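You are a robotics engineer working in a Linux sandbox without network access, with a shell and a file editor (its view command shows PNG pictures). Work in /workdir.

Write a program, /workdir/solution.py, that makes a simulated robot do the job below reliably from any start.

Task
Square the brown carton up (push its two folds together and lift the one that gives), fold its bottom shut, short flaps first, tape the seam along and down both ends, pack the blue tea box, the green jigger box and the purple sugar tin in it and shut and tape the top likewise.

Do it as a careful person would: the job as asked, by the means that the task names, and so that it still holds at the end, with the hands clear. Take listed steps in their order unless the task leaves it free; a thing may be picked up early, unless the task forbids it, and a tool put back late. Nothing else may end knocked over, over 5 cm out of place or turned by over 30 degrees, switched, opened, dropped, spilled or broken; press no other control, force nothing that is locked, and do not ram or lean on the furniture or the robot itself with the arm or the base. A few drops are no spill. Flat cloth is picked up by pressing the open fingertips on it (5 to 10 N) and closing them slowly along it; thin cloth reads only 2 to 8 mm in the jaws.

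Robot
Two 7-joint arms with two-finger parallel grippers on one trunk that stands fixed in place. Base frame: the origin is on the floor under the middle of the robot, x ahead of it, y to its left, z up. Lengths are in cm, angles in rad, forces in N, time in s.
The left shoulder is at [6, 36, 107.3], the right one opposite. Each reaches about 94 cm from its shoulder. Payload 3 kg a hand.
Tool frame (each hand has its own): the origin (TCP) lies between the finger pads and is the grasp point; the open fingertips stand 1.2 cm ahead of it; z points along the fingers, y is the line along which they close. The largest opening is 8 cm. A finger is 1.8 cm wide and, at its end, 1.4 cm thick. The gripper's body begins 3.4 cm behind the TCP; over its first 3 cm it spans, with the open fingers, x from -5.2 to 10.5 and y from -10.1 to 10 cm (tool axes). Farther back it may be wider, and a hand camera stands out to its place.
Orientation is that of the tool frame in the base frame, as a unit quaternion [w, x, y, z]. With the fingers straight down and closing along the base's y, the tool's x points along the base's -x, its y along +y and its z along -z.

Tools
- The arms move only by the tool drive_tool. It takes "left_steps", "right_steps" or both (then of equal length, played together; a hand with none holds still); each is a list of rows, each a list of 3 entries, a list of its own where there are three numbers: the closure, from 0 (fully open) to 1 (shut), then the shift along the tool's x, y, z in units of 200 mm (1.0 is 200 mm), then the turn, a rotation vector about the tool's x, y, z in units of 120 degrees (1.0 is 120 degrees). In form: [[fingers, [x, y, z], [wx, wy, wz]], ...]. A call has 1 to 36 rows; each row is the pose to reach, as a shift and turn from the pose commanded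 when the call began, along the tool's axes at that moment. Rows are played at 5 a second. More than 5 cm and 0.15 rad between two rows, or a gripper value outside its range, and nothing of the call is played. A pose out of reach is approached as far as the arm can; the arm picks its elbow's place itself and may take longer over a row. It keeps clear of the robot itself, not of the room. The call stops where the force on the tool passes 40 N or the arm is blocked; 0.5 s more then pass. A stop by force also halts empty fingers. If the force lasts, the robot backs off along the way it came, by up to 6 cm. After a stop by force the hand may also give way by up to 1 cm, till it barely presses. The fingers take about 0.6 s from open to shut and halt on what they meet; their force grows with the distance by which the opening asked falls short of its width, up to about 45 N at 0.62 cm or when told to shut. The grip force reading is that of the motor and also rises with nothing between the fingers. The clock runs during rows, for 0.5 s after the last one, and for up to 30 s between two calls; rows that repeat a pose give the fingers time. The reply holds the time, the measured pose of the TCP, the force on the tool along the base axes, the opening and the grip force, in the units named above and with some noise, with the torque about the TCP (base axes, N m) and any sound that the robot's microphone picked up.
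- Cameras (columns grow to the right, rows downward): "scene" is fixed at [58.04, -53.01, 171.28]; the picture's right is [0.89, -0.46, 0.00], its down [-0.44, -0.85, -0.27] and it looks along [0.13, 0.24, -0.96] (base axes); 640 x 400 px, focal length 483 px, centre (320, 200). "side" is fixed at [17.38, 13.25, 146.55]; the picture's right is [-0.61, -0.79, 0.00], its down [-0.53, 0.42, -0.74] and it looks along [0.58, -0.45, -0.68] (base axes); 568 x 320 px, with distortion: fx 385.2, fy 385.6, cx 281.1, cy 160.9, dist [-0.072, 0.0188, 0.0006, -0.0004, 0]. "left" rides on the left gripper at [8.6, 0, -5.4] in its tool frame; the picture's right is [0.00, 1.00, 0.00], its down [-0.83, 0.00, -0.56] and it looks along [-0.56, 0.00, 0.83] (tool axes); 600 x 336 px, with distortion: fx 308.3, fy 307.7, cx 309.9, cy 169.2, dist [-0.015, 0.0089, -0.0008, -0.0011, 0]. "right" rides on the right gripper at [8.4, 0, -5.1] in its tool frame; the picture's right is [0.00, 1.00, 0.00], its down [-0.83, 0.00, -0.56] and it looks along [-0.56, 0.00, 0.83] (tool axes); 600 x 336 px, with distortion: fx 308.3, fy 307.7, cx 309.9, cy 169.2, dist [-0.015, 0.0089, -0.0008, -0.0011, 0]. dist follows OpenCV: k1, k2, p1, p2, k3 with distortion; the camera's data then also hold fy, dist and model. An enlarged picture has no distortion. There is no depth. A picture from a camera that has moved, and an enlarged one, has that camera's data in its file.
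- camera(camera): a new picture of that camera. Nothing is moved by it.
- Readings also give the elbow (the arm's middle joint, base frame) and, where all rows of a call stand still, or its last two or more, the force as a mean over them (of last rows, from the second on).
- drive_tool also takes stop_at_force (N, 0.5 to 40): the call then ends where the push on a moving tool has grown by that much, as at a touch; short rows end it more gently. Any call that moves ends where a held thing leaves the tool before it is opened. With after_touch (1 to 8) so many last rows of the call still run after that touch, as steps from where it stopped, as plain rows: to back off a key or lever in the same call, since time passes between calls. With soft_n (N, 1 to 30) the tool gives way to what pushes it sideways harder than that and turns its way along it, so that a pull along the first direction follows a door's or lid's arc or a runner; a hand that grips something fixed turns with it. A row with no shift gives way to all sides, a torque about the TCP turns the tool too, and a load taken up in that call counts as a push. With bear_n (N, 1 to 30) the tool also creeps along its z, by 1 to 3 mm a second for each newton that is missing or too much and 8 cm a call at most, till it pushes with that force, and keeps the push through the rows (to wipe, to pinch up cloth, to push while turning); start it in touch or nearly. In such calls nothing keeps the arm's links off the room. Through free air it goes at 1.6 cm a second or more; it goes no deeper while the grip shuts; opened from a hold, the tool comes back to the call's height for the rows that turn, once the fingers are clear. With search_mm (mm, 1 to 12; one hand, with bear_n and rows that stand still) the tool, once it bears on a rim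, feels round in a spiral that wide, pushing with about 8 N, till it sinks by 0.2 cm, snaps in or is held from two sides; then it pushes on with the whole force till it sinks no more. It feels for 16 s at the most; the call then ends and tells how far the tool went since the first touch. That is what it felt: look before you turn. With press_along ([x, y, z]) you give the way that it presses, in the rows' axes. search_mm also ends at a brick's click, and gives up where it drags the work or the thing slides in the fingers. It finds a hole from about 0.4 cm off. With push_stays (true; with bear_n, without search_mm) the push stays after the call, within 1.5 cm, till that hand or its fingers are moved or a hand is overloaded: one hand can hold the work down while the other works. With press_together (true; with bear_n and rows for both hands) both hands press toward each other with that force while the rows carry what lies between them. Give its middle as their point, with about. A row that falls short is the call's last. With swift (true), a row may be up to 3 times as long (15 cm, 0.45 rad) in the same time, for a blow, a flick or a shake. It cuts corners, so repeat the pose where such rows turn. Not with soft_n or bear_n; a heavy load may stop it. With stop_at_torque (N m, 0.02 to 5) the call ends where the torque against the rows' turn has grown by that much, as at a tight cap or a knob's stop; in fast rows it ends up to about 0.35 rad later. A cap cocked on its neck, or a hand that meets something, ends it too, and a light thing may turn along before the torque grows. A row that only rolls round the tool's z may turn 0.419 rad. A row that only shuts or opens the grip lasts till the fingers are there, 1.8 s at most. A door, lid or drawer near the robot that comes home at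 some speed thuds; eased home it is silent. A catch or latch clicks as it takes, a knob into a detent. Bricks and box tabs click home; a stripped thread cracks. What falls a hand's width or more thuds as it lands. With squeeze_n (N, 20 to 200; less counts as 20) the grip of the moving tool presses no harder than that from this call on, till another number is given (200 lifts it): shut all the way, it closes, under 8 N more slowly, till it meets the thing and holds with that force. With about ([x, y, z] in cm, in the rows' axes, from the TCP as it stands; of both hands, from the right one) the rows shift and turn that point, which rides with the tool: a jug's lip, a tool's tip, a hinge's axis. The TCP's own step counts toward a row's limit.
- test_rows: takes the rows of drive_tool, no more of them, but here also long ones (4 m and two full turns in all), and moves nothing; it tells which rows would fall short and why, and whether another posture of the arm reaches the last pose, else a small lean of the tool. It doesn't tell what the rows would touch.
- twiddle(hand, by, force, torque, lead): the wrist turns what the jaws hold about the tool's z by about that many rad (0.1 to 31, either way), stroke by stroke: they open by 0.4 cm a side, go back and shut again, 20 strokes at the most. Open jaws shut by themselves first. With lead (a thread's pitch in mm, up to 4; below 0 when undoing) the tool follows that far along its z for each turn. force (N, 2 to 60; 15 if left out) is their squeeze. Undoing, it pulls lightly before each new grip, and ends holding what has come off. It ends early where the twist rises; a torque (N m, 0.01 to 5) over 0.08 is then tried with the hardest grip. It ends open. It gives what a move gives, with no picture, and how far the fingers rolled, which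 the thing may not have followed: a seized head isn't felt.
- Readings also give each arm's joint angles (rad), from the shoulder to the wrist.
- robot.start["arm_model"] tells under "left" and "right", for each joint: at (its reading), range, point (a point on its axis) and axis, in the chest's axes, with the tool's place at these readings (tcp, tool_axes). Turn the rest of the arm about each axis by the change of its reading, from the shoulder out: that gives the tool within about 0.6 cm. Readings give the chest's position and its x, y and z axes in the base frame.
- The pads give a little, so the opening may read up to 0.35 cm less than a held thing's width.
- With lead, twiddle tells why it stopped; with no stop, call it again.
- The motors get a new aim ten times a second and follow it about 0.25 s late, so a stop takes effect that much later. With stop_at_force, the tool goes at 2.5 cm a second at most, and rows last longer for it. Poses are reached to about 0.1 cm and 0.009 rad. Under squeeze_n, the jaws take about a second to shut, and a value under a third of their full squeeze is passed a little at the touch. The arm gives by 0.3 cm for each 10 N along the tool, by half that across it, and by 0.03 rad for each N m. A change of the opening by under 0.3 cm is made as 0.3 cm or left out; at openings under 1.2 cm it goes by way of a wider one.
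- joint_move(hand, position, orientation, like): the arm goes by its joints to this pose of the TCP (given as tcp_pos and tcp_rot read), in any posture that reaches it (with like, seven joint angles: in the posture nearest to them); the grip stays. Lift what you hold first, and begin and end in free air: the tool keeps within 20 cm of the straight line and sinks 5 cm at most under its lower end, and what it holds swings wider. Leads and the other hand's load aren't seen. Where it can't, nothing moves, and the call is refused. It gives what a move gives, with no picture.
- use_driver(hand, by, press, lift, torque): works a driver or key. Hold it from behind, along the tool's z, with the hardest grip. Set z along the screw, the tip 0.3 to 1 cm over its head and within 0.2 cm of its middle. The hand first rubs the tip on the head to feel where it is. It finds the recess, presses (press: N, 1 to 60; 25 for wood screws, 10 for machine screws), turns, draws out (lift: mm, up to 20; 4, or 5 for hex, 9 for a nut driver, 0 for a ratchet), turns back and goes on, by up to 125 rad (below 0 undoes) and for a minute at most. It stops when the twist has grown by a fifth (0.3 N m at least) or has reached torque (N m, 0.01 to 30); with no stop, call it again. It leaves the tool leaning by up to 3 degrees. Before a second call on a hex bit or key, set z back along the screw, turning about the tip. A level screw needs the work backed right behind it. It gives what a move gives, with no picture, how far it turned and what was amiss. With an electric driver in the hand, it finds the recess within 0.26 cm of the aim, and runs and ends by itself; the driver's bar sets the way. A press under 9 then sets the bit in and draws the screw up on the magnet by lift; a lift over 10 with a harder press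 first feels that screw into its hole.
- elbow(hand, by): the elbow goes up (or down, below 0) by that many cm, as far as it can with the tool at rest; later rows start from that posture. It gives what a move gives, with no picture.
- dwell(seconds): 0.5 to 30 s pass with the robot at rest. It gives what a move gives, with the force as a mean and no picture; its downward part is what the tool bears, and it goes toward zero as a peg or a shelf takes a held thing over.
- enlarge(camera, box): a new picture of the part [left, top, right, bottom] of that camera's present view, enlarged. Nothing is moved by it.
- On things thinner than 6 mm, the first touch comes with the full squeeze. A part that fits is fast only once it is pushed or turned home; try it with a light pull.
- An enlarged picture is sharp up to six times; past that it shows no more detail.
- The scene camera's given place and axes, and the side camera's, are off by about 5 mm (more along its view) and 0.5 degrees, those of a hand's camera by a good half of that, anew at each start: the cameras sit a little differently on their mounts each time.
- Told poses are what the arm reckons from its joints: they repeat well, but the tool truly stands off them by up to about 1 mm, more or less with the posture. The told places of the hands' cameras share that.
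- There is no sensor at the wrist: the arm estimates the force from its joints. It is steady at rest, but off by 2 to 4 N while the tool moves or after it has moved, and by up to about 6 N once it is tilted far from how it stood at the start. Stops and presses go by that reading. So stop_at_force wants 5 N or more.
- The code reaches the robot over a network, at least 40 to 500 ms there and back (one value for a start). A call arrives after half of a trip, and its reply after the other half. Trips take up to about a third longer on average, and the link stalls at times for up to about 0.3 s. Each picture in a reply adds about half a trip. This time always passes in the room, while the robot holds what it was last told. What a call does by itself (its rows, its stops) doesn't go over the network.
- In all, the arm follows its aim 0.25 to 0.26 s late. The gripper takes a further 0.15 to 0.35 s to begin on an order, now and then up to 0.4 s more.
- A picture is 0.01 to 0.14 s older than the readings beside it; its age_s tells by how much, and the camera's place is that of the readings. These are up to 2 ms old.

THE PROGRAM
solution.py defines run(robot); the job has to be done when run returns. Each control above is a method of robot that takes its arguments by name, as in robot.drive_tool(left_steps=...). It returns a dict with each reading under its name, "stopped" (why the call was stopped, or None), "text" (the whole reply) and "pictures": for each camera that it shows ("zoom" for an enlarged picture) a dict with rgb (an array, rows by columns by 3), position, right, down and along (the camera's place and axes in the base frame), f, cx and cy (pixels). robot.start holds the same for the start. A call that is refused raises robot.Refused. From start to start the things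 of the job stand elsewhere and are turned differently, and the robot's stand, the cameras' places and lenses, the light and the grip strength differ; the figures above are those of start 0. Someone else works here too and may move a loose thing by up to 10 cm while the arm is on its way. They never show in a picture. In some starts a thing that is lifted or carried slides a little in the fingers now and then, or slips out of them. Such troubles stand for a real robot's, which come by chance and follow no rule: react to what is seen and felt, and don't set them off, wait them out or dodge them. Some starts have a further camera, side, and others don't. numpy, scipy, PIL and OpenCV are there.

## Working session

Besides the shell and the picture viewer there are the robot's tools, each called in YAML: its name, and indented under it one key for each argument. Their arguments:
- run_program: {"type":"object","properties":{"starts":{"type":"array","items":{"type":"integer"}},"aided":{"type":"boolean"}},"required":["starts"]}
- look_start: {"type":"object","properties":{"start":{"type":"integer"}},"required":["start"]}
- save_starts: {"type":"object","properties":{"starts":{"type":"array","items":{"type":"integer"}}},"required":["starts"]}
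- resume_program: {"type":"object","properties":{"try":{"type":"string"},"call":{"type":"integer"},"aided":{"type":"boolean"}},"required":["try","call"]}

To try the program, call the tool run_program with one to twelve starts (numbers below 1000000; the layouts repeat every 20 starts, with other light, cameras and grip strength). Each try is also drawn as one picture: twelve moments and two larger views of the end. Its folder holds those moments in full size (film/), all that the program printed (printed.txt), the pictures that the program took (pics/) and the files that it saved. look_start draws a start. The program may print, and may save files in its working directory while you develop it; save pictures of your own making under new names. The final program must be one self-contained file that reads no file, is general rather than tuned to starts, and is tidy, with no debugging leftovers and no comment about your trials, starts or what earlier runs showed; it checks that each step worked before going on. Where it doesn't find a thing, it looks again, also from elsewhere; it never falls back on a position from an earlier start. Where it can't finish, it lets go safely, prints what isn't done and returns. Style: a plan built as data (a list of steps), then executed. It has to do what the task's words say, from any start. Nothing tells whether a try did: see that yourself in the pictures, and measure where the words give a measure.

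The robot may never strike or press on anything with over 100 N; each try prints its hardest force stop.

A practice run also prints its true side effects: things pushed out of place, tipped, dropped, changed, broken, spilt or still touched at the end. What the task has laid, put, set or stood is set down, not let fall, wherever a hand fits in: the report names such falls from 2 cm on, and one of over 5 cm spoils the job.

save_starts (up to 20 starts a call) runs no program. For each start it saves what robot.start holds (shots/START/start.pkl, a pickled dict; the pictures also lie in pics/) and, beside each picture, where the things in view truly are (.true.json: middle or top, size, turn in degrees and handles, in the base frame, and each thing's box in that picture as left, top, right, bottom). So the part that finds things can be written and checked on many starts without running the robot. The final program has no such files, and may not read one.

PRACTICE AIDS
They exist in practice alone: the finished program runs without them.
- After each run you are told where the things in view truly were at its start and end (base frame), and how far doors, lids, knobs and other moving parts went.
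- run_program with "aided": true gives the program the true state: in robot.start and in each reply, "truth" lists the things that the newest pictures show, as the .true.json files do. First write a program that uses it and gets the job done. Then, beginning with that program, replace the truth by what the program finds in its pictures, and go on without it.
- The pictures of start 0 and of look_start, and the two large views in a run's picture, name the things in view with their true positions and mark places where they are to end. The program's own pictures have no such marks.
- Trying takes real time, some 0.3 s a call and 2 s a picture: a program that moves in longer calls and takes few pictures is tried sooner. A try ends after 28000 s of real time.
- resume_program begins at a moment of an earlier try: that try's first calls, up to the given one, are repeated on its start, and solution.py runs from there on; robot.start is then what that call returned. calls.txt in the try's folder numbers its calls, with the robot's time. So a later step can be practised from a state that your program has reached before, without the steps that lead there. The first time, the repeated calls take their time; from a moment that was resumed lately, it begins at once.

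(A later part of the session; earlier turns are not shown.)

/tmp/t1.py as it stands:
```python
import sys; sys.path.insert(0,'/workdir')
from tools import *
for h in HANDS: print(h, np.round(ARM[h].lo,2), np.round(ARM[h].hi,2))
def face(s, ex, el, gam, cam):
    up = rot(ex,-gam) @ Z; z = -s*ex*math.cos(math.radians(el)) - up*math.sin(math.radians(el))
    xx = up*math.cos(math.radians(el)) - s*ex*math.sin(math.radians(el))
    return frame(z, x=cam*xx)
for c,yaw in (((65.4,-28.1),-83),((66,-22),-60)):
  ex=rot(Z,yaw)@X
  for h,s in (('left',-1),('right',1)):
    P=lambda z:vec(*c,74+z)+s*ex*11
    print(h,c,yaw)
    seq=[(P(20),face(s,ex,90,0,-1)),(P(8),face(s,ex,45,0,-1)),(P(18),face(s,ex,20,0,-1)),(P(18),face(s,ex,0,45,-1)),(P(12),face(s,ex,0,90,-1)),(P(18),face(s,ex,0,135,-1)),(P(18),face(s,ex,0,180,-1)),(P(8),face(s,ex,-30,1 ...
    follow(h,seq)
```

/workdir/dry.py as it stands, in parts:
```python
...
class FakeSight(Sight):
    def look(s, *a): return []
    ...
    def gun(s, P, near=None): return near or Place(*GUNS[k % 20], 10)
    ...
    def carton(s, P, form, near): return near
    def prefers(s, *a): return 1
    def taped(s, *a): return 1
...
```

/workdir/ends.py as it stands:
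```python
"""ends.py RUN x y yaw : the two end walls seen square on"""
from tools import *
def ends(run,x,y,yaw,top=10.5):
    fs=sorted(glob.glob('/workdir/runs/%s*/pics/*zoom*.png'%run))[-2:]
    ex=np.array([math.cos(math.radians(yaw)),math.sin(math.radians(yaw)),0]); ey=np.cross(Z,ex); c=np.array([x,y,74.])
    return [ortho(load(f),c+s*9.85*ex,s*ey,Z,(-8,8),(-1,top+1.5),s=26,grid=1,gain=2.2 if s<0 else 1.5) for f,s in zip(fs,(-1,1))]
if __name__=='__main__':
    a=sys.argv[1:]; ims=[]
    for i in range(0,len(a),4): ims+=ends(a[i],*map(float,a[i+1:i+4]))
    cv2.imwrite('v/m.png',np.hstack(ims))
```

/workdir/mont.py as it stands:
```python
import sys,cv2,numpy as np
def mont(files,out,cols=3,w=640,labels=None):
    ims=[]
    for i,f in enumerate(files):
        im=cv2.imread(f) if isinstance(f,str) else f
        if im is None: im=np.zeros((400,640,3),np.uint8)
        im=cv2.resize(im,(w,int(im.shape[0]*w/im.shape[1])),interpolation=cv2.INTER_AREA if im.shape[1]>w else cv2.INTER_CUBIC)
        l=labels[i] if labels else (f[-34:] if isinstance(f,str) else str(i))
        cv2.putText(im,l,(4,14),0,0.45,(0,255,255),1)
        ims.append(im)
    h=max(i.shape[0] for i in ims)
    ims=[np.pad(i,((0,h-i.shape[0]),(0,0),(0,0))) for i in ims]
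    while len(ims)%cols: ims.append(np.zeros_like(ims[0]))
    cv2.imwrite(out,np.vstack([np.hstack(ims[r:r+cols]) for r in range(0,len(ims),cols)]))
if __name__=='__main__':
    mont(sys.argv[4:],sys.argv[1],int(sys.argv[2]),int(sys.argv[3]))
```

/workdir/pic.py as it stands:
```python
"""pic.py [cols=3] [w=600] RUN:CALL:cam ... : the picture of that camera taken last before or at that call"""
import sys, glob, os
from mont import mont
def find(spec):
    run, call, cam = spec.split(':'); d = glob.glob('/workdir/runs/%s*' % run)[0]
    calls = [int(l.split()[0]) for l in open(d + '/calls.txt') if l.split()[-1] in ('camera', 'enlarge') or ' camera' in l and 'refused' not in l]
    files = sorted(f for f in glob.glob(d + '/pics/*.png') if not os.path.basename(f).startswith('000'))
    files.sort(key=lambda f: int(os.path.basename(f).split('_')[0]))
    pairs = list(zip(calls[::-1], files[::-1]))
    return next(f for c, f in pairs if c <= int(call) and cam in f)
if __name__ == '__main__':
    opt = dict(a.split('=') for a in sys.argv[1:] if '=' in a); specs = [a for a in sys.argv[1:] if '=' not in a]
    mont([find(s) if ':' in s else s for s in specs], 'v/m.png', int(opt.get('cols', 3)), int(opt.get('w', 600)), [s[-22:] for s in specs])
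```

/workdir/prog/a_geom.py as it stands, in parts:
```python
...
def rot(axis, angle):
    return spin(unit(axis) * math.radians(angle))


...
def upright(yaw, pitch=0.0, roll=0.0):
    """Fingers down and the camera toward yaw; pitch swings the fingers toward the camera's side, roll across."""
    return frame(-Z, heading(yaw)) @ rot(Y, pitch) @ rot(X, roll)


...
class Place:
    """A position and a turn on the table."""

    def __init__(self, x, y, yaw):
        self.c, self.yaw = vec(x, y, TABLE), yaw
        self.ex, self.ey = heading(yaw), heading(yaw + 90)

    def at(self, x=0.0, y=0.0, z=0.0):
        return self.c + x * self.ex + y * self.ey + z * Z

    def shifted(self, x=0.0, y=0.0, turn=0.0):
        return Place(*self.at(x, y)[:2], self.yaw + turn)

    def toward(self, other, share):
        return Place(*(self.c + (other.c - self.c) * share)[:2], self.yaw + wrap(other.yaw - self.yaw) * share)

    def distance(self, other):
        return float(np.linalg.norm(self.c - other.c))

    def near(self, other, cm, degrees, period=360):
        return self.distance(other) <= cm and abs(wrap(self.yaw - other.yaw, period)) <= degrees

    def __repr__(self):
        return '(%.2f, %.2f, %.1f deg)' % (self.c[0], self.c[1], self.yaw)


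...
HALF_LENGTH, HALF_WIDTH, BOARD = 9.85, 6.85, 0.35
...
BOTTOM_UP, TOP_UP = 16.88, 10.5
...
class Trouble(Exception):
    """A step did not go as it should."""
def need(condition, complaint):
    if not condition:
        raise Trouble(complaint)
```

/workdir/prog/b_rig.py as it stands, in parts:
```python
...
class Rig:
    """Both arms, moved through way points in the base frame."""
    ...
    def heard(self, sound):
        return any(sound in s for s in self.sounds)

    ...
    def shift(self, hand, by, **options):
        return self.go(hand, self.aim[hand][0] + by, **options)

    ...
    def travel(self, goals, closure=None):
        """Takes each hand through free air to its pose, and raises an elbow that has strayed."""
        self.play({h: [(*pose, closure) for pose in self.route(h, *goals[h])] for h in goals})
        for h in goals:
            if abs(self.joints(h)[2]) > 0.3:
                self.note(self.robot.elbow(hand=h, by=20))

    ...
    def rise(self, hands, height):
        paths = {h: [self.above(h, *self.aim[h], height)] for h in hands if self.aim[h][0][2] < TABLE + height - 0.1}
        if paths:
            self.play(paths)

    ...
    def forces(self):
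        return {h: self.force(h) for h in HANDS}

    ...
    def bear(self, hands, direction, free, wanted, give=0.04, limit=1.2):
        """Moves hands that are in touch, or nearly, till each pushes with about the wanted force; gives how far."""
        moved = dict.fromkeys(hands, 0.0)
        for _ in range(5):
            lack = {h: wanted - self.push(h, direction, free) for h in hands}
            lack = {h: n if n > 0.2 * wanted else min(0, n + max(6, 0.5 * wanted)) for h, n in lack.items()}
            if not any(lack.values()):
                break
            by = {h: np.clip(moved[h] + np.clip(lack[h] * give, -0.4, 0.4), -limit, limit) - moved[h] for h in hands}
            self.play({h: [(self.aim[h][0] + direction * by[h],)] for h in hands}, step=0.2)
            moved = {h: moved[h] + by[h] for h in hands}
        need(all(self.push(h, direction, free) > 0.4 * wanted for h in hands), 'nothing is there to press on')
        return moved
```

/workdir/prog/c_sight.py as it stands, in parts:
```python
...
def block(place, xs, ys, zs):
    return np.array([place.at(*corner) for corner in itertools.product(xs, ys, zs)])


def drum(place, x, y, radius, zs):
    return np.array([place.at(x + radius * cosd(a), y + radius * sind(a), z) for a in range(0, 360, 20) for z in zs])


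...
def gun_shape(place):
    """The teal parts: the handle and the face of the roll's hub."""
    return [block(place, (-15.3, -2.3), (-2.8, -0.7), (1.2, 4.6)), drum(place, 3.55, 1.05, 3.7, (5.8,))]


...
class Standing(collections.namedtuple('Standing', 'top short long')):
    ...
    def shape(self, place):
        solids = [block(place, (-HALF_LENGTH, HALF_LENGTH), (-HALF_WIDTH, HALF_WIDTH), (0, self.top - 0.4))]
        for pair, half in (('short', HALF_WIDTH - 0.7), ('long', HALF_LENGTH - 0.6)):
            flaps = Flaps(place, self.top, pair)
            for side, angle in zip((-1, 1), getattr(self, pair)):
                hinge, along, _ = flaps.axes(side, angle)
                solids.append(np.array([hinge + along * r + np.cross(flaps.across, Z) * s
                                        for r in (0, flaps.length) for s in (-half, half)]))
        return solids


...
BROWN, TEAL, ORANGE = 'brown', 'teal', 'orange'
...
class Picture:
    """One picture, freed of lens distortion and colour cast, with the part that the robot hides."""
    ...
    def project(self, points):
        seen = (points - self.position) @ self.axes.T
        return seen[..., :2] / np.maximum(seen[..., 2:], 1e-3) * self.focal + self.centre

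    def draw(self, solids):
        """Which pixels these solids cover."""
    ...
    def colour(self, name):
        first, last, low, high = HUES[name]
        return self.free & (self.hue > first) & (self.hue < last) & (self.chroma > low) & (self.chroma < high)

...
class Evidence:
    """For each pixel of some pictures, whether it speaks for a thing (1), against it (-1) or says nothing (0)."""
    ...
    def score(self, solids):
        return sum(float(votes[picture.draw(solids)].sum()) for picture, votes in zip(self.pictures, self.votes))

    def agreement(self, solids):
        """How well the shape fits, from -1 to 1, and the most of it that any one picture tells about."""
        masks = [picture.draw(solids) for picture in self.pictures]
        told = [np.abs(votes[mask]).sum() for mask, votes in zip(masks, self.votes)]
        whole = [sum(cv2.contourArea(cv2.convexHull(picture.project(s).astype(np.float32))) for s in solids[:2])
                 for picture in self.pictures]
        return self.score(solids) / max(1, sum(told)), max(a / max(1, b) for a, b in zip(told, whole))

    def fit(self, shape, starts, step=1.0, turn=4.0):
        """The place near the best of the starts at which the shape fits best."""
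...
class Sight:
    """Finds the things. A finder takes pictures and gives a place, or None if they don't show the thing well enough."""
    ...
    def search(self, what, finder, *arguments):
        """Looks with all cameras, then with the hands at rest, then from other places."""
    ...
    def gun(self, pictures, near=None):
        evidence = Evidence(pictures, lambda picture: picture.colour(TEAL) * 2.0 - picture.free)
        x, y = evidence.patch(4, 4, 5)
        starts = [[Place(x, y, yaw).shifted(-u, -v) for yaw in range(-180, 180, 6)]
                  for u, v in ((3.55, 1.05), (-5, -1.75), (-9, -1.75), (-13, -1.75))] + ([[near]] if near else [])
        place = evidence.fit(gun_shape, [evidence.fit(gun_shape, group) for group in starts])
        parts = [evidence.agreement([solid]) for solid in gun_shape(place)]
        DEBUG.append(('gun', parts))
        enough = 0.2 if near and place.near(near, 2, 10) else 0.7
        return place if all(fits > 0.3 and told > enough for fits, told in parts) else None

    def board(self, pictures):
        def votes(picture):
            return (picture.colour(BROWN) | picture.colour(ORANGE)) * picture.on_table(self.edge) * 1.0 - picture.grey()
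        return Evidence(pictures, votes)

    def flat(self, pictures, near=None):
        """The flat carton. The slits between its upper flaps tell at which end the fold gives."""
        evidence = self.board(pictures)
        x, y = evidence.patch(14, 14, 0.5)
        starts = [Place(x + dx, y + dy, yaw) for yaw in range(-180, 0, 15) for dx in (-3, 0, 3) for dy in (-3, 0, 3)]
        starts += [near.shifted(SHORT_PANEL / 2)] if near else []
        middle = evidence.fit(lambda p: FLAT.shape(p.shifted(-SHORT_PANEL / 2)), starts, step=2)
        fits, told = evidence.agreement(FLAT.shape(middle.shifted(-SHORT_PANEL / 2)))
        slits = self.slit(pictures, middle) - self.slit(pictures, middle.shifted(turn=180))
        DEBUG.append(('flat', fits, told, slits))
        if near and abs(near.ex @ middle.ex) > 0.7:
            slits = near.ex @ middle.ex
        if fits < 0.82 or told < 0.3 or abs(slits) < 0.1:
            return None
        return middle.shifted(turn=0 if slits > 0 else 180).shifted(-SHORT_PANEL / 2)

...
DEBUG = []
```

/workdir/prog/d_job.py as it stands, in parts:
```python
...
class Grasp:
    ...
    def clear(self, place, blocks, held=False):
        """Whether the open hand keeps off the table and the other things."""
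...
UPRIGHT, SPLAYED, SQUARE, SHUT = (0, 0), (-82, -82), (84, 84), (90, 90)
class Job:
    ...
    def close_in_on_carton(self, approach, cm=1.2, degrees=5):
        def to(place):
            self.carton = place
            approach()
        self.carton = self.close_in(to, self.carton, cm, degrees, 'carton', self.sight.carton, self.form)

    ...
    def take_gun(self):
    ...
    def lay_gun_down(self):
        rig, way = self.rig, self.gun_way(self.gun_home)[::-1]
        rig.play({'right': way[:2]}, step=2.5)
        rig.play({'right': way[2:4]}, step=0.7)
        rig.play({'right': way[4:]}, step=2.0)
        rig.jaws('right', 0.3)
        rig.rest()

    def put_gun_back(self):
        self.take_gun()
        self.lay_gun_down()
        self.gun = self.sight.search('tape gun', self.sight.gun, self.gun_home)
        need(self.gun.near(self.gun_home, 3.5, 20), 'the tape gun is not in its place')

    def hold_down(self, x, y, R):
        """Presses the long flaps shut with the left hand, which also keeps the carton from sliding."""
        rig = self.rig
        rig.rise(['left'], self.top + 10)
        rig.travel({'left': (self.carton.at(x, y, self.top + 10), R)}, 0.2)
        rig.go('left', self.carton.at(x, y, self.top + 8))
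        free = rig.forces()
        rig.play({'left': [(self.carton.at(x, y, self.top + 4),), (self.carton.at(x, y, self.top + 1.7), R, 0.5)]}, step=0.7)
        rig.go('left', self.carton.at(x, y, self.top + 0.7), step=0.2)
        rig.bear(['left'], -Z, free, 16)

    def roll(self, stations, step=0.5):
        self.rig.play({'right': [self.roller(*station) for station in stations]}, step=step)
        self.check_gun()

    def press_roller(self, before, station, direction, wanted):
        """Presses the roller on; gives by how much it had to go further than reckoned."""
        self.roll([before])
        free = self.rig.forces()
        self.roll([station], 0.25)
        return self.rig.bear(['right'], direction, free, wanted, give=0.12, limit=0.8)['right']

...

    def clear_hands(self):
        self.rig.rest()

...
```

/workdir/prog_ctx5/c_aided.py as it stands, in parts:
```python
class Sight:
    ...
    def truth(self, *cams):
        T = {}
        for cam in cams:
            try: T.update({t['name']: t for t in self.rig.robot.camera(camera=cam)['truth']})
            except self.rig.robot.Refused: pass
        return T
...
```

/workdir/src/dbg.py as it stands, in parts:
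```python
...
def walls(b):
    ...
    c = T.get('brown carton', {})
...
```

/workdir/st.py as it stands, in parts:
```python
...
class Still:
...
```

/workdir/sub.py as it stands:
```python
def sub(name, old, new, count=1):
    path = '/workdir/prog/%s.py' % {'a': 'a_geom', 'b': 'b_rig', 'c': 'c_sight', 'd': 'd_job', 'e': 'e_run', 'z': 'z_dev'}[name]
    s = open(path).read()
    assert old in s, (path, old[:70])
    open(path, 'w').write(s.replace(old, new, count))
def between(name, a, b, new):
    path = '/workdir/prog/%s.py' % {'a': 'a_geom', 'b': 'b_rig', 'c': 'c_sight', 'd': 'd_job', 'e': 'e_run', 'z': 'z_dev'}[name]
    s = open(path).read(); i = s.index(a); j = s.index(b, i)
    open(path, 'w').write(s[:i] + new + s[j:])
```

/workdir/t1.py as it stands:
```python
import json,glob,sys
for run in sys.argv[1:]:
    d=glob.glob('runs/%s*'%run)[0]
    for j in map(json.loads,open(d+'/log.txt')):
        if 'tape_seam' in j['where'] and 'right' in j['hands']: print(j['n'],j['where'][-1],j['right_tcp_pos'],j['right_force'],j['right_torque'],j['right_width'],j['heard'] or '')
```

resume_program:
  try: "061_start11"
  call: 232
  aided: true

```text
start 11: the program ran to its end; ended at 514 s after 89 calls; force stops 0; side effects: none; picture: runs/062_start11/film.png
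truly, at the start (base frame, cm): brown carton middle [68.4, -25.7, 74.2], turned 47.0 degrees; blue tea box middle [66.3, -1.5, 76.1], turned 49.0 degrees; brown carton inside top [71.7, -28.7, 80.8], turned 47.0 degrees; green jigger box middle [72.6, 16.7, 76.1], turned -67.0 degrees; purple sugar tin middle [83.6, 6.4, 76.0], turned -66.0 degrees; brown carton left wall middle [66.4, -27.9, 74.8], turned to 2.0 degrees (shut 90.0, open 0.0); brown carton left bottom flap middle [72.3, -33.3, 74.8], turned to 0.0 degrees (shut 90.0, open 0.0); brown carton left top flap middle [60.5, -22.5, 74.8], turned to 0.0 degrees (shut 90.0, open 0.0); brown carton front bottom flap middle [74.6, -31.4, 74.2], turned to 0.0 degrees (shut 90.0, open 0.0); brown carton front top flap middle [62.2, -20.0, 74.2], turned to 0.0 degrees (shut 90.0, open 0.0); teal tape gun middle [75.0, -60.1, 76.9], turned 10.0 degrees; brown carton back top flap middle [71.0, -10.5, 75.0], turned to 0.0 degrees (shut 90.0, open 0.0); brown carton right top flap middle [73.3, -8.5, 74.4], turned to -0.0 degrees (shut 90.0, open 0.0); brown carton back wall middle [77.2, -16.1, 75.0], turned to 178.0 degrees (shut 90.0, open 0.0); brown carton back bottom flap middle [83.4, -21.8, 75.0], turned to 0.0 degrees (shut 90.0, open 0.0)
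truly, at the end (base frame, cm): brown carton middle [64.2, -14.6, 85.6], turned -21.0 degrees; blue tea box middle [80.0, 24.6, 76.1], turned 90.0 degrees; brown carton inside top [66.6, -8.3, 90.1], turned -21.0 degrees; green jigger box middle [60.0, 24.7, 76.1], turned -90.0 degrees; purple sugar tin middle [69.9, 24.8, 76.0], turned 25.0 degrees; brown carton left bottom flap middle [60.7, -6.0, 90.3], turned to 90.5 degrees (shut 90.0, open 0.0); brown carton left wall middle [57.6, -4.8, 85.6], turned to 89.7 degrees (shut 90.0, open 0.0); brown carton front bottom flap middle [65.4, -11.5, 90.7], turned to 90.4 degrees (shut 90.0, open 0.0); brown carton back bottom flap middle [67.8, -5.2, 90.7], turned to 90.4 degrees (shut 90.0, open 0.0); brown carton back wall middle [69.0, -2.1, 85.6], turned to 90.3 degrees (shut 90.0, open 0.0)
truly, parts that move: brown carton left wall turns from 90 (shut) to 0 (open) degrees: 2 at the start, 2 to 135 on the way, 89.7 at the end; brown carton left bottom flap turns from 90 (shut) to 0 (open) degrees: 0 at the start, 0 to 137.9 on the way, 90.5 at the end; brown carton left top flap turns from 90 (shut) to 0 (open) degrees: 0 at the start, 0 to 0.5 on the way, 0.4 at the end; brown carton front bottom flap turns from 90 (shut) to 0 (open) degrees: 0 at the start, -0.3 to 90.5 on the way, 90.4 at the end; brown carton front top flap turns from 90 (shut) to 0 (open) degrees: 0 at the start, 0 to 1 on the way, 0.8 at the end; brown carton back top flap turns from 90 (shut) to 0 (open) degrees: 0 at the start, -0.2 to 1.4 on the way, 1 at the end; brown carton right top flap turns from 90 (shut) to 0 (open) degrees: -0 at the start, -0.1 to -0 on the way, -0 at the end; brown carton back wall turns from 90 (shut) to 0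 (open) degrees: 178 at the start, 45 to 178 on the way, 90.3 at the end
carton 66.63 -8.16 -21.2
```

```bash
cd /workdir; cut -c1-120 runs/062*/sight.txt; python3 t1.py 062; python3 ends.py 062 66.6 -8.3 -21 2>&1 | tail -1; python3 - <<'E'
import sys; sys.argv=['x']
from ends import *
import pic
ims=ends('062',66.6,-8.3,-21,16.9)
mont(ims+[cv2.imread(pic.find(s)) for s in ('062:253:right','062:290:scene','062:290:side','062:306:scene')],'v/m.png',3,520)
E
```

```text
7 tape the bottom (call 232, t=352)
  #238 gun  (75.40, -59.92, 10.8 deg) [0.36 1.08 0.54 1.15]    0.5s
  #244 gun  (74.33, -59.99, 9.8 deg) [0.73 1.08 0.83 1.15] err -0.7 +0.1 -0 reck +0.4 +0.2 +1  0.6s
  #253 carton  (66.65, -8.10, -20.8 deg) [0.98 0.75] err +0.3 +0.3 +0 reck +0.3 +0.3 -7 bbf=52 btf=1 bw=90 fbf=52 ftf=1 
  #258 carton  (66.63, -8.16, -21.2 deg) [0.98 0.75] err +0.2 +0.2 -0 reck +0.3 +0.3 +0 bbf=52 btf=1 bw=90 fbf=52 ftf=1 
  #302 taped   []    0.0s
8 put the tape gun back (call 302, t=467)
  #312 gun  (76.22, -59.51, 10.0 deg) [0.79 0.90 0.69 0.91]    0.4s
233 rise [64.72, -23.0, 103.87] [-1.0, -1.8, -2.3] [0.34, 0.11, -0.2] 7.23 
234 travel [57.97, -59.96, 107.94] [-0.9, 0.1, -0.5] [-0.02, -0.04, -0.1] 6.43 
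239 travel [71.57, -62.39, 93.94] [-1.8, -0.6, 0.4] [0.06, -0.02, -0.04] 5.63 
240 hover [71.55, -62.4, 82.84] [-0.2, 0.0, 0.3] [0.0, 0.13, -0.02] 5.63 
245 take_gun [70.39, -62.41, 81.4] [-0.5, -0.2, -0.1] [0.01, 0.14, -0.14] 5.63 
246 take_gun [70.41, -62.46, 76.83] [-1.1, -0.6, 0.4] [0.09, 0.05, -0.11] 5.63 
247 jaws [70.41, -62.45, 76.84] [-1.7, 0.1, 0.3] [-0.1, -0.21, -0.05] 2.21 
248 take_gun [67.98, -45.84, 114.56] [1.5, -1.9, -5.9] [0.61, 0.31, 0.34] 2.21 
264 roll [80.74, -13.68, 105.12] [-0.7, -0.7, -3.7] [0.31, 0.45, 0.08] 2.21 
265 roll [79.35, -13.09, 105.15] [0.5, -1.7, -3.9] [0.42, 0.31, 0.23] 2.21 
266 roll [77.79, -12.58, 105.13] [2.6, -4.2, -4.8] [0.16, -0.28, 0.11] 2.21 
267 bear [77.53, -12.47, 105.14] [3.3, -4.0, -5.1] [0.07, -0.29, 0.13] 2.21 
268 bear [77.23, -12.37, 105.16] [3.6, -4.3, -4.6] [0.15, -0.37, 0.2] 2.24 rip
269 bear [77.13, -12.29, 105.12] [3.9, -4.2, -4.2] [0.16, -0.38, 0.22] 2.24 
270 bear [77.07, -12.26, 105.13] [2.7, -3.1, -4.2] [0.11, -0.28, 0.05] 2.27 
271 bear [77.07, -12.25, 105.13] [3.2, -2.8, -4.7] [0.14, -0.34, 0.05] 2.27 
272 roll [76.5, -11.96, 111.31] [2.9, -1.2, -1.4] [0.33, -0.05, 0.08] 2.24 rip, rip
273 roll [75.91, -11.66, 111.47] [1.2, -3.8, 1.5] [0.49, 0.13, 0.27] 2.21 
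274 roll [75.87, -11.66, 111.46] [1.2, -5.0, 20.4] [0.31, 0.42, 0.29] 2.21 
275 bear [75.87, -11.67, 111.45] [1.4, -4.5, 12.9] [0.39, 0.27, 0.27] 2.21 
276 roll [73.74, -10.77, 111.48] [2.6, -2.8, 14.4] [0.32, 0.2, 0.29] 2.21 rip
279 roll [54.09, -3.23, 108.36] [0.3, -2.1, 0.5] [0.19, -0.03, 0.08] 2.3 rip, rip, rip
280 roll [49.3, -1.3, 107.3] [0.7, -2.6, 0.4] [0.27, -0.02, 0.15] 2.27 rip, rip
286 roll [43.02, 1.09, 102.76] [0.3, -2.2, -5.1] [0.56, 0.57, 0.25] 2.21 rip
287 roll [43.26, 1.09, 102.5] [0.2, -0.6, -4.5] [0.42, 0.43, 0.1] 2.21 
288 roll [45.28, 0.29, 102.38] [-3.5, 0.0, -5.1] [0.77, 0.92, 0.34] 2.43 rip
289 bear [45.57, 0.16, 102.35] [-3.0, -0.9, -4.7] [0.77, 0.94, 0.3] 2.5 
290 bear [46.0, 0.01, 102.37] [-4.6, 0.1, -3.1] [0.63, 1.12, 0.2] 2.53 rip
291 bear [46.0, 0.01, 102.37] [-4.5, 0.1, -3.0] [0.59, 1.12, 0.22] 2.53 
292 bear [46.0, 0.01, 102.37] [-4.5, 0.1, -3.0] [0.62, 1.11, 0.2] 2.53 
293 bear [46.01, 0.01, 102.37] [-4.5, 0.1, -3.0] [0.62, 1.11, 0.21] 2.53 
294 roll [45.74, 0.16, 98.56] [-9.0, 1.3, -0.4] [0.7, 0.59, 0.36] 2.56 
295 roll [39.78, 2.41, 102.14] [-0.4, -1.5, -5.1] [0.52, 0.37, -0.02] 2.53 snap
298 roll [55.23, -3.57, 115.31] [-0.5, -1.7, -4.9] [0.45, 0.31, -0.1] 2.21 
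```

View /workdir/v/m.png

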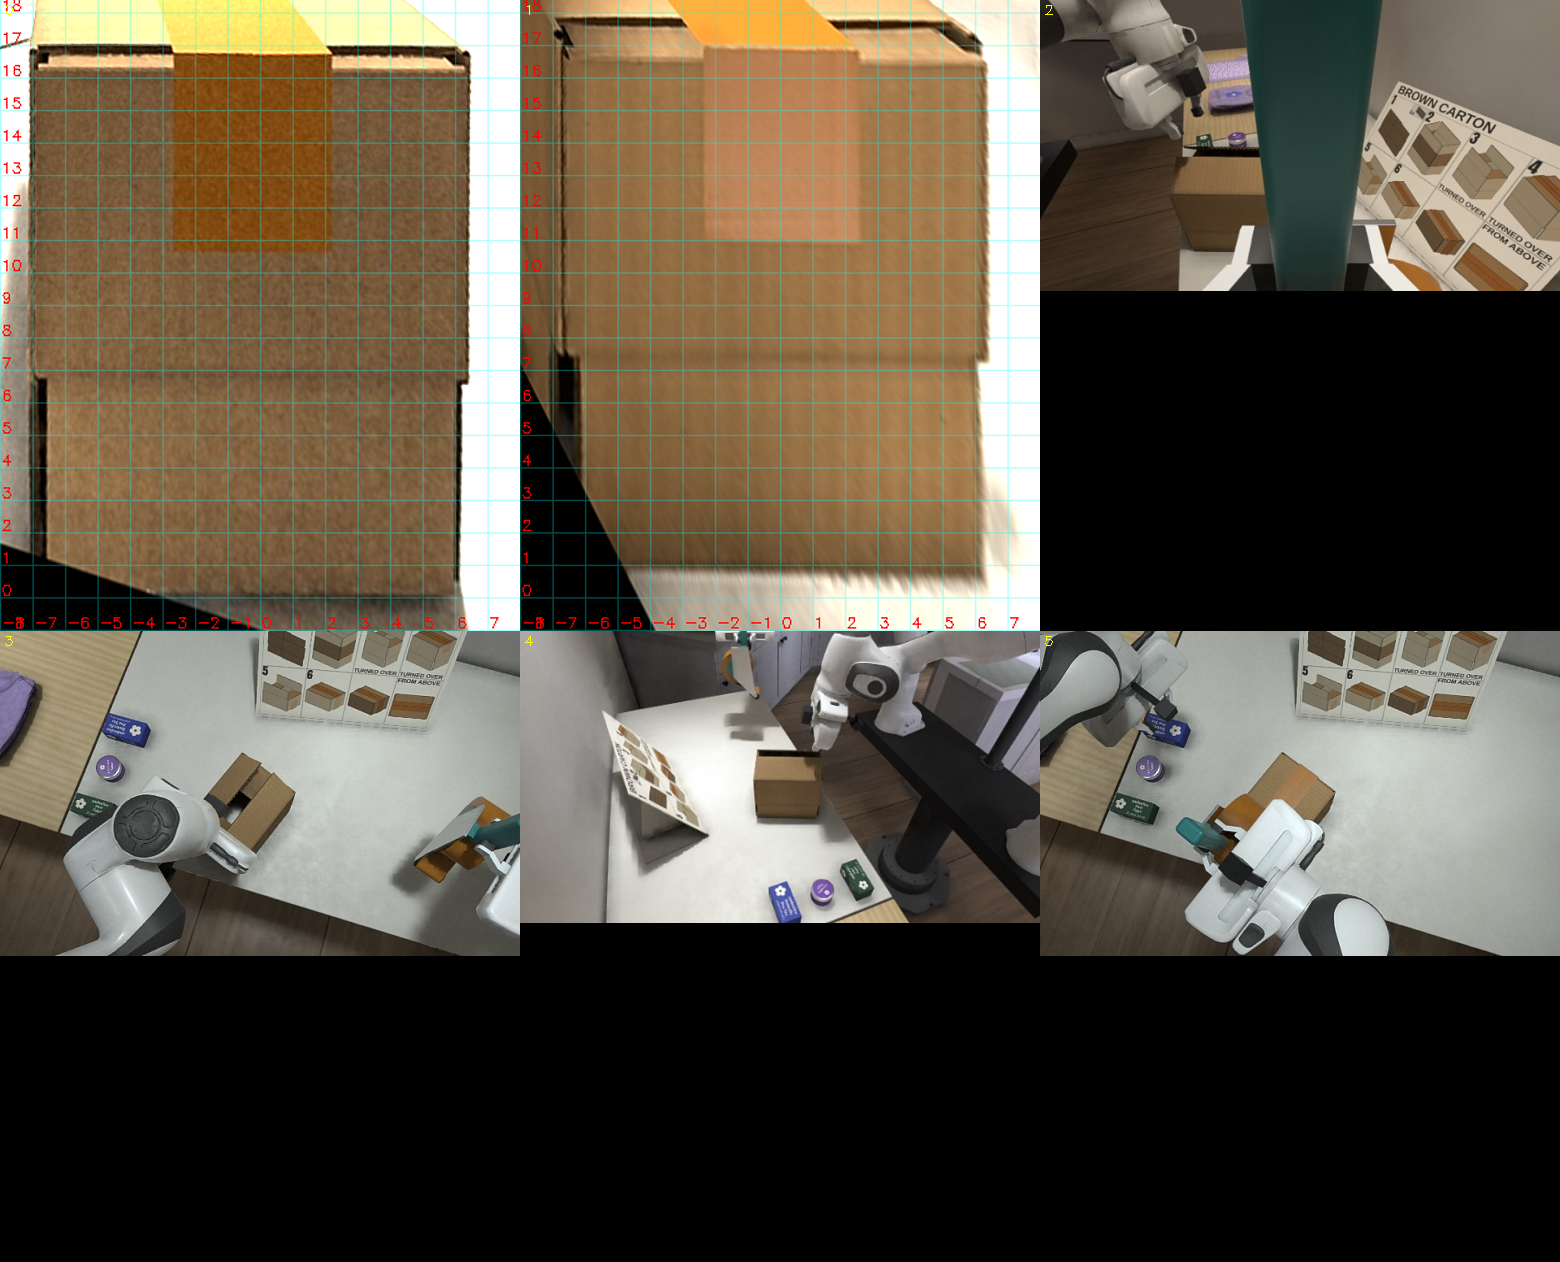

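```bash
cd /workdir; cat > t2.py <<'E'
from st import *
import pic, tools, glob
def load(f):
    d=tools.load(f); return Picture(d,[],np.zeros(2)),d
items=[(pic.find('062:238:right'),(75,-60.1)),(pic.find('062:244:right'),(75,-60.1)),(pic.find('061:292:right'),(75.3,-60.0))]
items+=[(f,(75,-65.1)) for f in sorted(glob.glob('runs/054*/pics/*right.png'))[:2]]
ims=[]
for f,xy in items:
    P,d=load(f); pl=Place(*xy,10); lens=np.array([[P.focal[0],0,P.centre[0]],[0,P.focal[1],P.centre[1]],[0,0,1]])
    im=cv2.undistort(d['rgb'],lens,np.array(d['dist']))[...,::-1].copy(); im=np.clip(im*1.6,0,255).astype(np.uint8)
    im[P.colour(TEAL)]=im[P.colour(TEAL)]//2+(100,100,0)
    for s in gun_shape(pl): cv2.polylines(im,[cv2.convexHull(np.round(P.project(s)).astype(np.int32))],True,(0,0,255),1)
    ims.append(im[:, 100:500])
mont(ims,'v/m.png',3,520)
E
python3 t2.py
```

```text
(no output)
```

View /workdir/v/m.png

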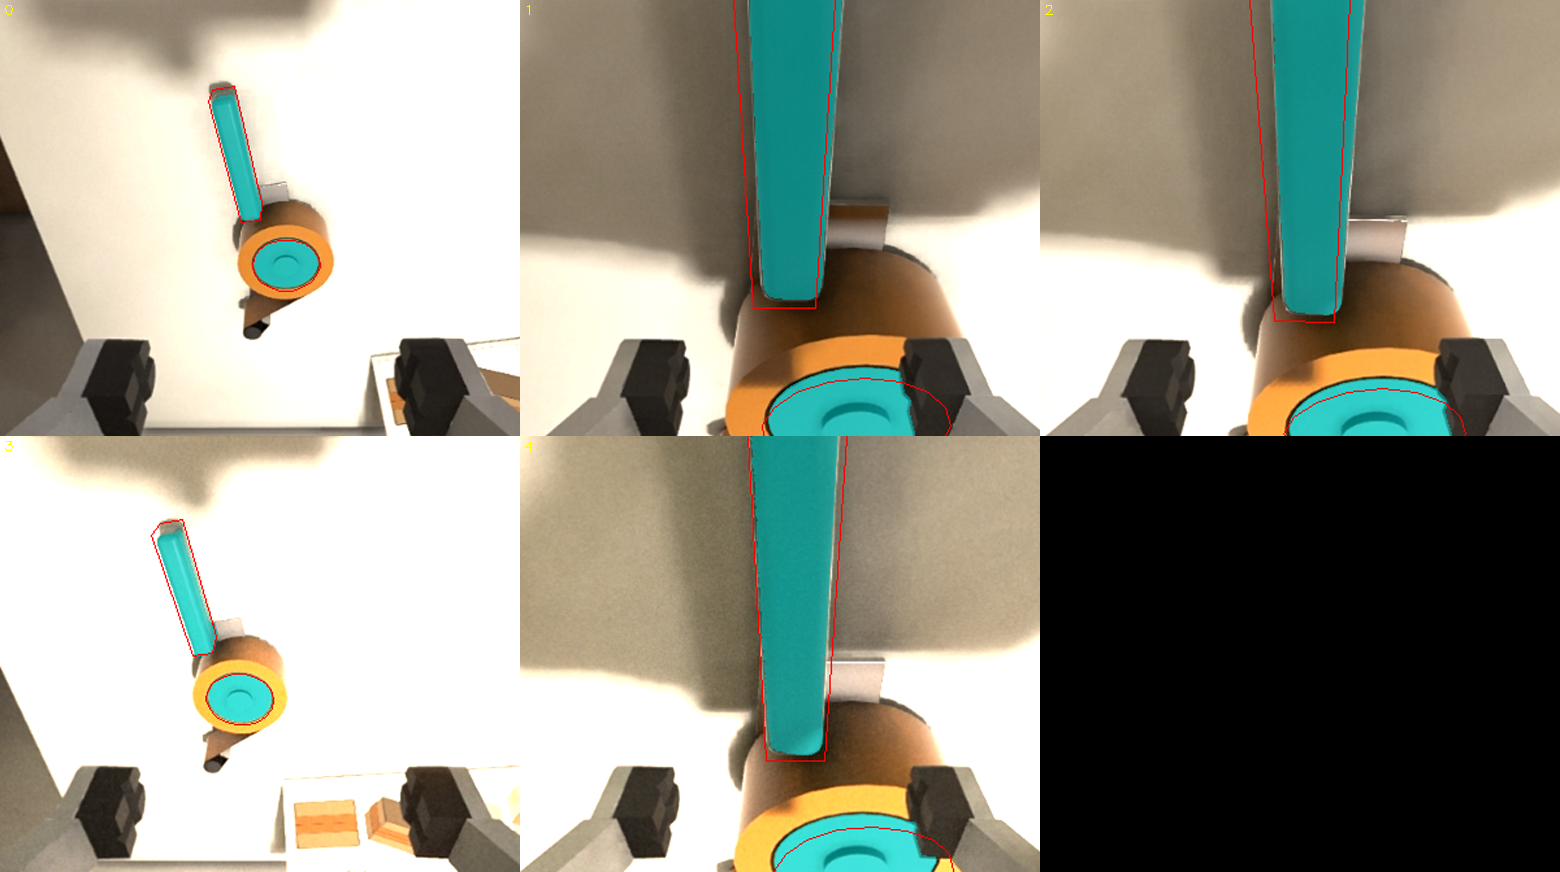

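```bash
cd /workdir; cat > t2.py <<'E'
from st import *
import pic, tools, glob
GUNS = {0:(75,-70),1:(75,-65),2:(80,-70),3:(75,-60),6:(80,-60),7:(75,-65),9:(75,-70),13:(80,-60),14:(75,-70),15:(85,-60),16:(80,-60),18:(75,-60)}
data=[]
V=lambda p:p.colour(TEAL)*2.-p.free
for f,xy,w in [(pic.find('062:238:right'),(75,-60.1),3),(pic.find('062:244:right'),(75,-60.1),3),(pic.find('061:292:right'),(75.3,-60.0),1)]+[(f,(75,-65.1),3) for f in sorted(glob.glob('runs/054*/pics/*right.png'))[:2]]:
    d=tools.load(f); P=Picture(d,[],np.zeros(2))
    if w!=9 and abs(d['position'][2]-88)<3: P.free[255:,385:]=False
    data.append((Evidence([P],V),Place(*xy,10),w))
for k in range(40):
    r=Still(k); S=Sight(Rig(r)); T={}
    for j in (k%20,k%20+20): T.update(lay.truth(j))
    pl=Place(*T['teal tape gun']['centre'][:2],10) if 'teal tape gun' in T else Place(*GUNS[k%20],10).shifted(0,-.1)
    for P in S.look(['right','scene','side']): data.append((Evidence([P],V),pl,.2))
def shape(x,pl): return [block(pl,x[0:2],x[2:4],x[4:6]),drum(pl,x[6],x[7],x[8],(x[9],))]
x=np.array([-15.3,-2.3,-2.8,-.7,1.2,4.6,3.55,1.05,3.7,5.8])
N=[[max(200,e.pictures[0].draw([s]).sum()) for s in shape(x,pl)] for e,pl,w in data]
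F=lambda x:sum(w*e.score([s])/n for (e,pl,w),nn in zip(data,N) for s,n in zip(shape(x,pl),nn))
best=F(x); print(best)
dirs=list(np.eye(10))+[np.eye(10)[6]+s*np.eye(10)[9] for s in (1,-1)]+[np.eye(10)[1]+np.eye(10)[5]]
for st in (.3,.15,.08):
    for _ in range(3):
        for d in dirs:
            for s in (st,-st):
                v=F(x+s*d)
                if v>best: best,x=v,x+s*d; break
    print(best,np.round(x,2))
E
timeout 500 python3 t2.py
```

```text
32.95729069758672
38.021989343229954 [-14.7   -2.6   -2.5   -0.7    1.5    4.3    3.55   1.05   3.4    5.2 ]
38.355138405630505 [-14.7   -2.45  -2.5   -0.85   1.35   4.3    3.7    0.9    3.4    5.05]
38.441250449509475 [-14.7   -2.37  -2.58  -0.85   1.27   4.22   3.78   0.9    3.4    5.05]
```

```bash
cd /workdir; python3 - <<'E'
from sub import *
sub('c', "return [block(place, (-15.3, -2.3), (-2.8, -0.7), (1.2, 4.6)), drum(place, 3.55, 1.05, 3.7, (5.8,))]",
 "return [block(place, (-14.7, -2.4), (-2.65, -0.8), (1.3, 4.25)), drum(place, 3.75, 0.9, 3.45, (5.1,))]")
sub('c', "((3.55, 1.05), (-5,", "((3.75, 0.9), (-5,")
sub('c', """        solids = [block(place, (-HALF_LENGTH, HALF_LENGTH), (-HALF_WIDTH, HALF_WIDTH), (0, self.top - 0.4))]
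""", """        xs, ys, zs = (-HALF_LENGTH, HALF_LENGTH), (-HALF_WIDTH, HALF_WIDTH), (0, self.top - 0.4)
        solids = [block(place, (x,), ys, zs) for x in xs] + [block(place, xs, (y,), zs) for y in ys]
        solids += [block(place, xs, ys, (0,))] if self.top == TOP_UP else []
""")
sub('c', """        whole = [sum(cv2.contourArea(cv2.convexHull(picture.project(s).astype(np.float32))) for s in solids[:2])
                 for picture in self.pictures]
""", """        whole = [cv2.contourArea(cv2.convexHull(picture.project(np.vstack(solids)).astype(np.float32)))
                 for picture in self.pictures]
""")
between('c', "        evidence = self.board(pictures)\n        place = evidence.fit(form.shape, [near])", "    def prefers", '''        evidence = self.board(pictures)
        place = evidence.fit(form.shape, [near])
        if evidence.score(form.shape(place)) < 1.03 * evidence.score(form.shape(near)) or place.near(near, 0.8, 3):
            place = near.toward(place, 0.5 if place.near(near, 1.2, 4) else 0.2)
        if evidence.agreement(form.shape(place))[0] < 0.85 or not place.near(near, 1.5, 6):
            starts = [near.shifted(x, y, turn) for x in range(-9, 10, 3) for y in range(-9, 10, 3) for turn in (-24, 0, 24)]
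            place = evidence.fit(form.shape, starts + [place], step=2, turn=8)
        fits, told = evidence.agreement(form.shape(place))
        DEBUG.append(('carton', fits, told))
        return place if fits > 0.8 and told > 0.15 else None

''')
sub('b', """            if not any(lack.values()):
                break
            by = {h: np.clip(moved[h] + np.clip(lack[h] * give, -0.4, 0.4), -limit, limit) - moved[h] for h in hands}
""", """            by = {h: np.clip(moved[h] + np.clip(lack[h] * give, -0.4, 0.4), -limit, limit) - moved[h] for h in hands}
            if all(abs(d) < 0.02 for d in by.values()):
                break
""")
sub('b', "for _ in range(5):\n            lack", "for _ in range(7):\n            lack")
between('d', '    def put_gun_back(self', '    def hold_down', '''    def put_gun_back(self):
        """Sees that the gun lies in its place, and puts it there if it does not."""
        for _ in range(3):
            self.gun = self.sight.search('tape gun', self.sight.gun, self.gun_home)
            if self.gun.near(self.gun_home, 3.5, 20):
                return
            self.take_gun()
            self.lay_gun_down()
        raise Trouble('the tape gun is not in its place')

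''')
between('d', '    def press_roller(self', '    def clear_hands', '''    def lay_tape(self):
        """Runs the tape up the far end, along the seam and down the near end, and cuts it.
        The arm gives, so the roller is aimed a little into the walls."""
        rig = self.rig

        def near_end():
            return rot(self.carton.ey, -12) @ upright(self.carton.yaw + 180)

        def approach():
            rig.rise(['left'], self.top + 10)
            rig.travel({'left': (self.carton.at(-7, 0, self.top + 10), near_end())}, 0.2)
        self.close_in_on_carton(approach)
        carton = self.carton
        self.hold_down(-7, 0, near_end())
        self.roll([(16, 1, 5), (13.5, -4.3, 5)], 3)
        rig.sounds.clear()
        self.roll([(9.8, -4.3, 5), (9.8, -4.3, 5), (9.9, -0.6, 5), (10.8, 0.5, 5), (10.5, 1.6, 5), (9.7, 2.6, 5), (8.3, 2.6, 5)])
        free = rig.forces()
        self.roll([(8.3, 1.3, 5)], 0.25)
        z = 1.3 - rig.bear(['right'], -Z, free, 9, give=0.045, limit=1.5)['right']
        self.roll([(6, z, 5)])
        need(rig.heard('rip'), 'the tape did not take on the carton')
        rig.shift('left', Z * 5)
        rig.shift('left', Z * 3 + carton.ey * 20)
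        self.roll([(0, z - 0.1, 25), (-8, z - 0.3, 45)], 0.6)
        self.hold_down(-1.5, 5, rot(carton.ex, -25) @ upright(carton.yaw - 90))
        self.roll([(-10, z, 50), (-12.2, z, 55), (-12.2, z - 2, 55), (-9.4, z - 2.4, 55), (-9.4, z - 6.2, 55)], 0.4)
        self.roll([(-13, z - 6.2, 55), (-21, z - 6.2, 35)], 0.6)
        need(rig.heard('snap'), 'the tape is not cut')
        self.form = self.form._replace(long=SHUT)
        rig.shift('left', Z * 6)
        rig.shift('left', Z * 5 + carton.ey * 20)
        self.roll([(-18, 0, 20), (-14, 6, 5)], 4)

    def taped(self):
        return self.sight.search('seam', self.sight.taped, self.carton, self.top) > 0.85

    def tape_seam(self):
        if self.form.long == SHUT and self.taped():
            return
        self.take_gun()
        self.lay_tape()
        self.lay_gun_down()
        self.carton = self.sight.search('carton', self.sight.carton, self.form, self.carton)
        need(self.taped(), 'the seam is not all under tape')

''')
E
timeout 570 python3 dry.py 11 15 2>&1 | cut -c1-150 | paste -sd' ' | sed 's/START/\nSTART/g'; ./build inspect
```

```text
START 11   calls 274 rows 2471 
START 15   calls 298 rows 2824
```

run_program:
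  starts: [11,15]

```text
start 11: the program ran to its end; ended at 384 s after 238 calls; force stops 1, the hardest at 49 N; side effects: none; picture: runs/063_start11/film.png
truly, at the start (base frame, cm): brown carton middle [68.4, -25.7, 74.2], turned 47.0 degrees; blue tea box middle [66.3, -1.5, 76.1], turned 49.0 degrees; brown carton inside top [71.7, -28.7, 80.8], turned 47.0 degrees; green jigger box middle [72.6, 16.7, 76.1], turned -67.0 degrees; purple sugar tin middle [83.6, 6.4, 76.0], turned -66.0 degrees; brown carton left wall middle [66.4, -27.9, 74.8], turned to 2.0 degrees (shut 90.0, open 0.0); brown carton left bottom flap middle [72.3, -33.3, 74.8], turned to 0.0 degrees (shut 90.0, open 0.0); brown carton left top flap middle [60.5, -22.5, 74.8], turned to 0.0 degrees (shut 90.0, open 0.0); brown carton front bottom flap middle [74.6, -31.4, 74.2], turned to 0.0 degrees (shut 90.0, open 0.0); brown carton front top flap middle [62.2, -20.0, 74.2], turned to 0.0 degrees (shut 90.0, open 0.0); teal tape gun middle [75.0, -60.1, 76.9], turned 10.0 degrees; brown carton back top flap middle [71.0, -10.5, 75.0], turned to 0.0 degrees (shut 90.0, open 0.0); brown carton right top flap middle [73.3, -8.5, 74.4], turned to -0.0 degrees (shut 90.0, open 0.0); brown carton back wall middle [77.2, -16.1, 75.0], turned to 178.0 degrees (shut 90.0, open 0.0); brown carton back bottom flap middle [83.4, -21.8, 75.0], turned to 0.0 degrees (shut 90.0, open 0.0)
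truly, at the end (base frame, cm): brown carton middle [64.5, -14.8, 85.6], turned -24.0 degrees; blue tea box middle [79.9, 24.7, 76.1], turned 90.0 degrees; brown carton inside top [67.2, -8.7, 90.1], turned -24.0 degrees; green jigger box middle [60.1, 24.7, 76.1], turned -90.0 degrees; purple sugar tin middle [70.0, 24.8, 76.0], turned 25.0 degrees; brown carton front bottom flap middle [64.7, -14.4, 94.0], turned to 8.1 degrees (shut 90.0, open 0.0); brown carton left wall middle [58.3, -4.8, 85.6], turned to 89.7 degrees (shut 90.0, open 0.0); brown carton left bottom flap middle [61.3, -6.1, 90.7], turned to 83.6 degrees (shut 90.0, open 0.0); brown carton back bottom flap middle [69.8, -2.9, 94.0], turned to 6.3 degrees (shut 90.0, open 0.0); brown carton back wall middle [69.9, -2.6, 85.6], turned to 90.3 degrees (shut 90.0, open 0.0)
truly, parts that move: brown carton left wall turns from 90 (shut) to 0 (open) degrees: 2 at the start, 2 to 135 on the way, 89.7 at the end; brown carton left bottom flap turns from 90 (shut) to 0 (open) degrees: 0 at the start, 0 to 138.8 on the way, 83.6 at the end; brown carton left top flap turns from 90 (shut) to 0 (open) degrees: 0 at the start, 0 to 0.5 on the way, 0.4 at the end; brown carton front bottom flap turns from 90 (shut) to 0 (open) degrees: 0 at the start, -0.3 to 20.6 on the way, 8.1 at the end; brown carton front top flap turns from 90 (shut) to 0 (open) degrees: 0 at the start, -1.4 to 1.8 on the way, 1.2 at the end; brown carton back top flap turns from 90 (shut) to 0 (open) degrees: 0 at the start, -0.2 to 2.5 on the way, 0.6 at the end; brown carton right top flap turns from 90 (shut) to 0 (open) degrees: -0 at the start, -0.1 to -0 on the way, -0 at the end; brown carton back wall turns from 90 (shut) to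 0 (open) degrees: 178 at the start, 45 to 178 on the way, 90.3 at the end
step 6 call 207 ['fold_long_flaps', 'both', 'play', 'need']
fold the bottom's long flaps: a move was stopped: stopped in row 6 (right hand): the force on the tool passed its limit at 49 N (the readings are from after the stop); the commanded pose is now the measured one
step 6 call 217 ['fold_long_flaps', 'need']
fold the bottom's long flaps: the long flaps are jammed
step 6 call 227 ['fold_long_flaps', 'need']
fold the bottom's long flaps: the long flaps are jammed
GAVE UP at 6
carton 67.47 -8.66 -23.9

start 15: the program ran to its end; ended at 1333 s after 800 calls; force stops 0; side effects: none; picture: runs/063_start15/film.png
truly, at the start (base frame, cm): brown carton middle [73.8, -23.4, 74.2], turned -97.0 degrees; blue tea box middle [77.0, -6.0, 76.1], turned -69.0 degrees; brown carton inside top [69.3, -22.8, 80.8], turned -97.0 degrees; green jigger box middle [88.0, -5.9, 76.1], turned 106.0 degrees; purple sugar tin middle [81.1, 13.5, 76.0], turned -109.0 degrees; brown carton back bottom flap middle [63.8, -35.2, 75.0], turned to 0.0 degrees (shut 90.0, open 0.0); brown carton front bottom flap middle [65.4, -22.3, 74.2], turned to 0.0 degrees (shut 90.0, open 0.0); brown carton left bottom flap middle [66.2, -19.4, 74.8], turned to 0.0 degrees (shut 90.0, open 0.0); brown carton back wall middle [72.1, -36.2, 75.0], turned to 178.0 degrees (shut 90.0, open 0.0); brown carton right wall middle [71.7, -39.3, 74.4], turned to 2.0 degrees (shut 90.0, open 0.0); brown carton left wall middle [74.1, -20.4, 74.8], turned to 2.0 degrees (shut 90.0, open 0.0); brown carton back top flap middle [80.4, -37.3, 75.0], turned to 0.0 degrees (shut 90.0, open 0.0); brown carton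 front top flap middle [82.1, -24.4, 74.2], turned to 0.0 degrees (shut 90.0, open 0.0); brown carton left top flap middle [82.1, -21.4, 74.8], turned to 0.0 degrees (shut 90.0, open 0.0)
truly, at the end (base frame, cm): brown carton middle [68.7, -12.1, 85.6], turned -20.0 degrees; blue tea box middle [75.3, 25.3, 76.1], turned -90.0 degrees; brown carton inside top [71.0, -5.8, 90.1], turned -20.0 degrees; green jigger box middle [84.5, 25.3, 76.1], turned 90.0 degrees; purple sugar tin middle [66.1, 25.0, 76.0], turned -20.0 degrees; brown carton left wall middle [62.2, -2.6, 85.6], turned to 87.0 degrees (shut 90.0, open 0.0); brown carton left bottom flap middle [65.3, -3.9, 90.7], turned to 83.5 degrees (shut 90.0, open 0.0); brown carton back bottom flap middle [73.9, 0.2, 94.0], turned to 0.0 degrees (shut 90.0, open 0.0); brown carton front bottom flap middle [68.7, -12.1, 94.0], turned to -0.1 degrees (shut 90.0, open 0.0)
truly, parts that move: brown carton back bottom flap turns from 90 (shut) to 0 (open) degrees: 0 at the start, 0 to 0 on the way, 0 at the end; brown carton front bottom flap turns from 90 (shut) to 0 (open) degrees: 0 at the start, -0.1 to 0.1 on the way, -0.1 at the end; brown carton left bottom flap turns from 90 (shut) to 0 (open) degrees: 0 at the start, 0 to 138.6 on the way, 83.5 at the end; brown carton back wall turns from 90 (shut) to 0 (open) degrees: 178 at the start, 45 to 178 on the way, 93 at the end; brown carton right wall turns from 90 (shut) to 0 (open) degrees: 2 at the start, 2 to 135 on the way, 87 at the end; brown carton left wall turns from 90 (shut) to 0 (open) degrees: 2 at the start, 2 to 135 on the way, 87 at the end; brown carton back top flap turns from 90 (shut) to 0 (open) degrees: 0 at the start, -0.3 to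 0.7 on the way, 0.7 at the end; brown carton front top flap turns from 90 (shut) to 0 (open) degrees: 0 at the start, 0 to 1.2 on the way, 0.5 at the end
step 6 call 402 ['fold_long_flaps', 'come_down', 'close_in_on_carton', 'close_in']
fold the bottom's long flaps: the carton does not stay where it is seen
step 6 call 596 ['fold_long_flaps', 'come_down', 'close_in_on_carton', 'close_in']
fold the bottom's long flaps: the carton does not stay where it is seen
step 6 call 789 ['fold_long_flaps', 'come_down', 'close_in_on_carton', 'close_in']
fold the bottom's long flaps: the carton does not stay where it is seen
GAVE UP at 6
carton 71.47 -6.34 -20.5
```

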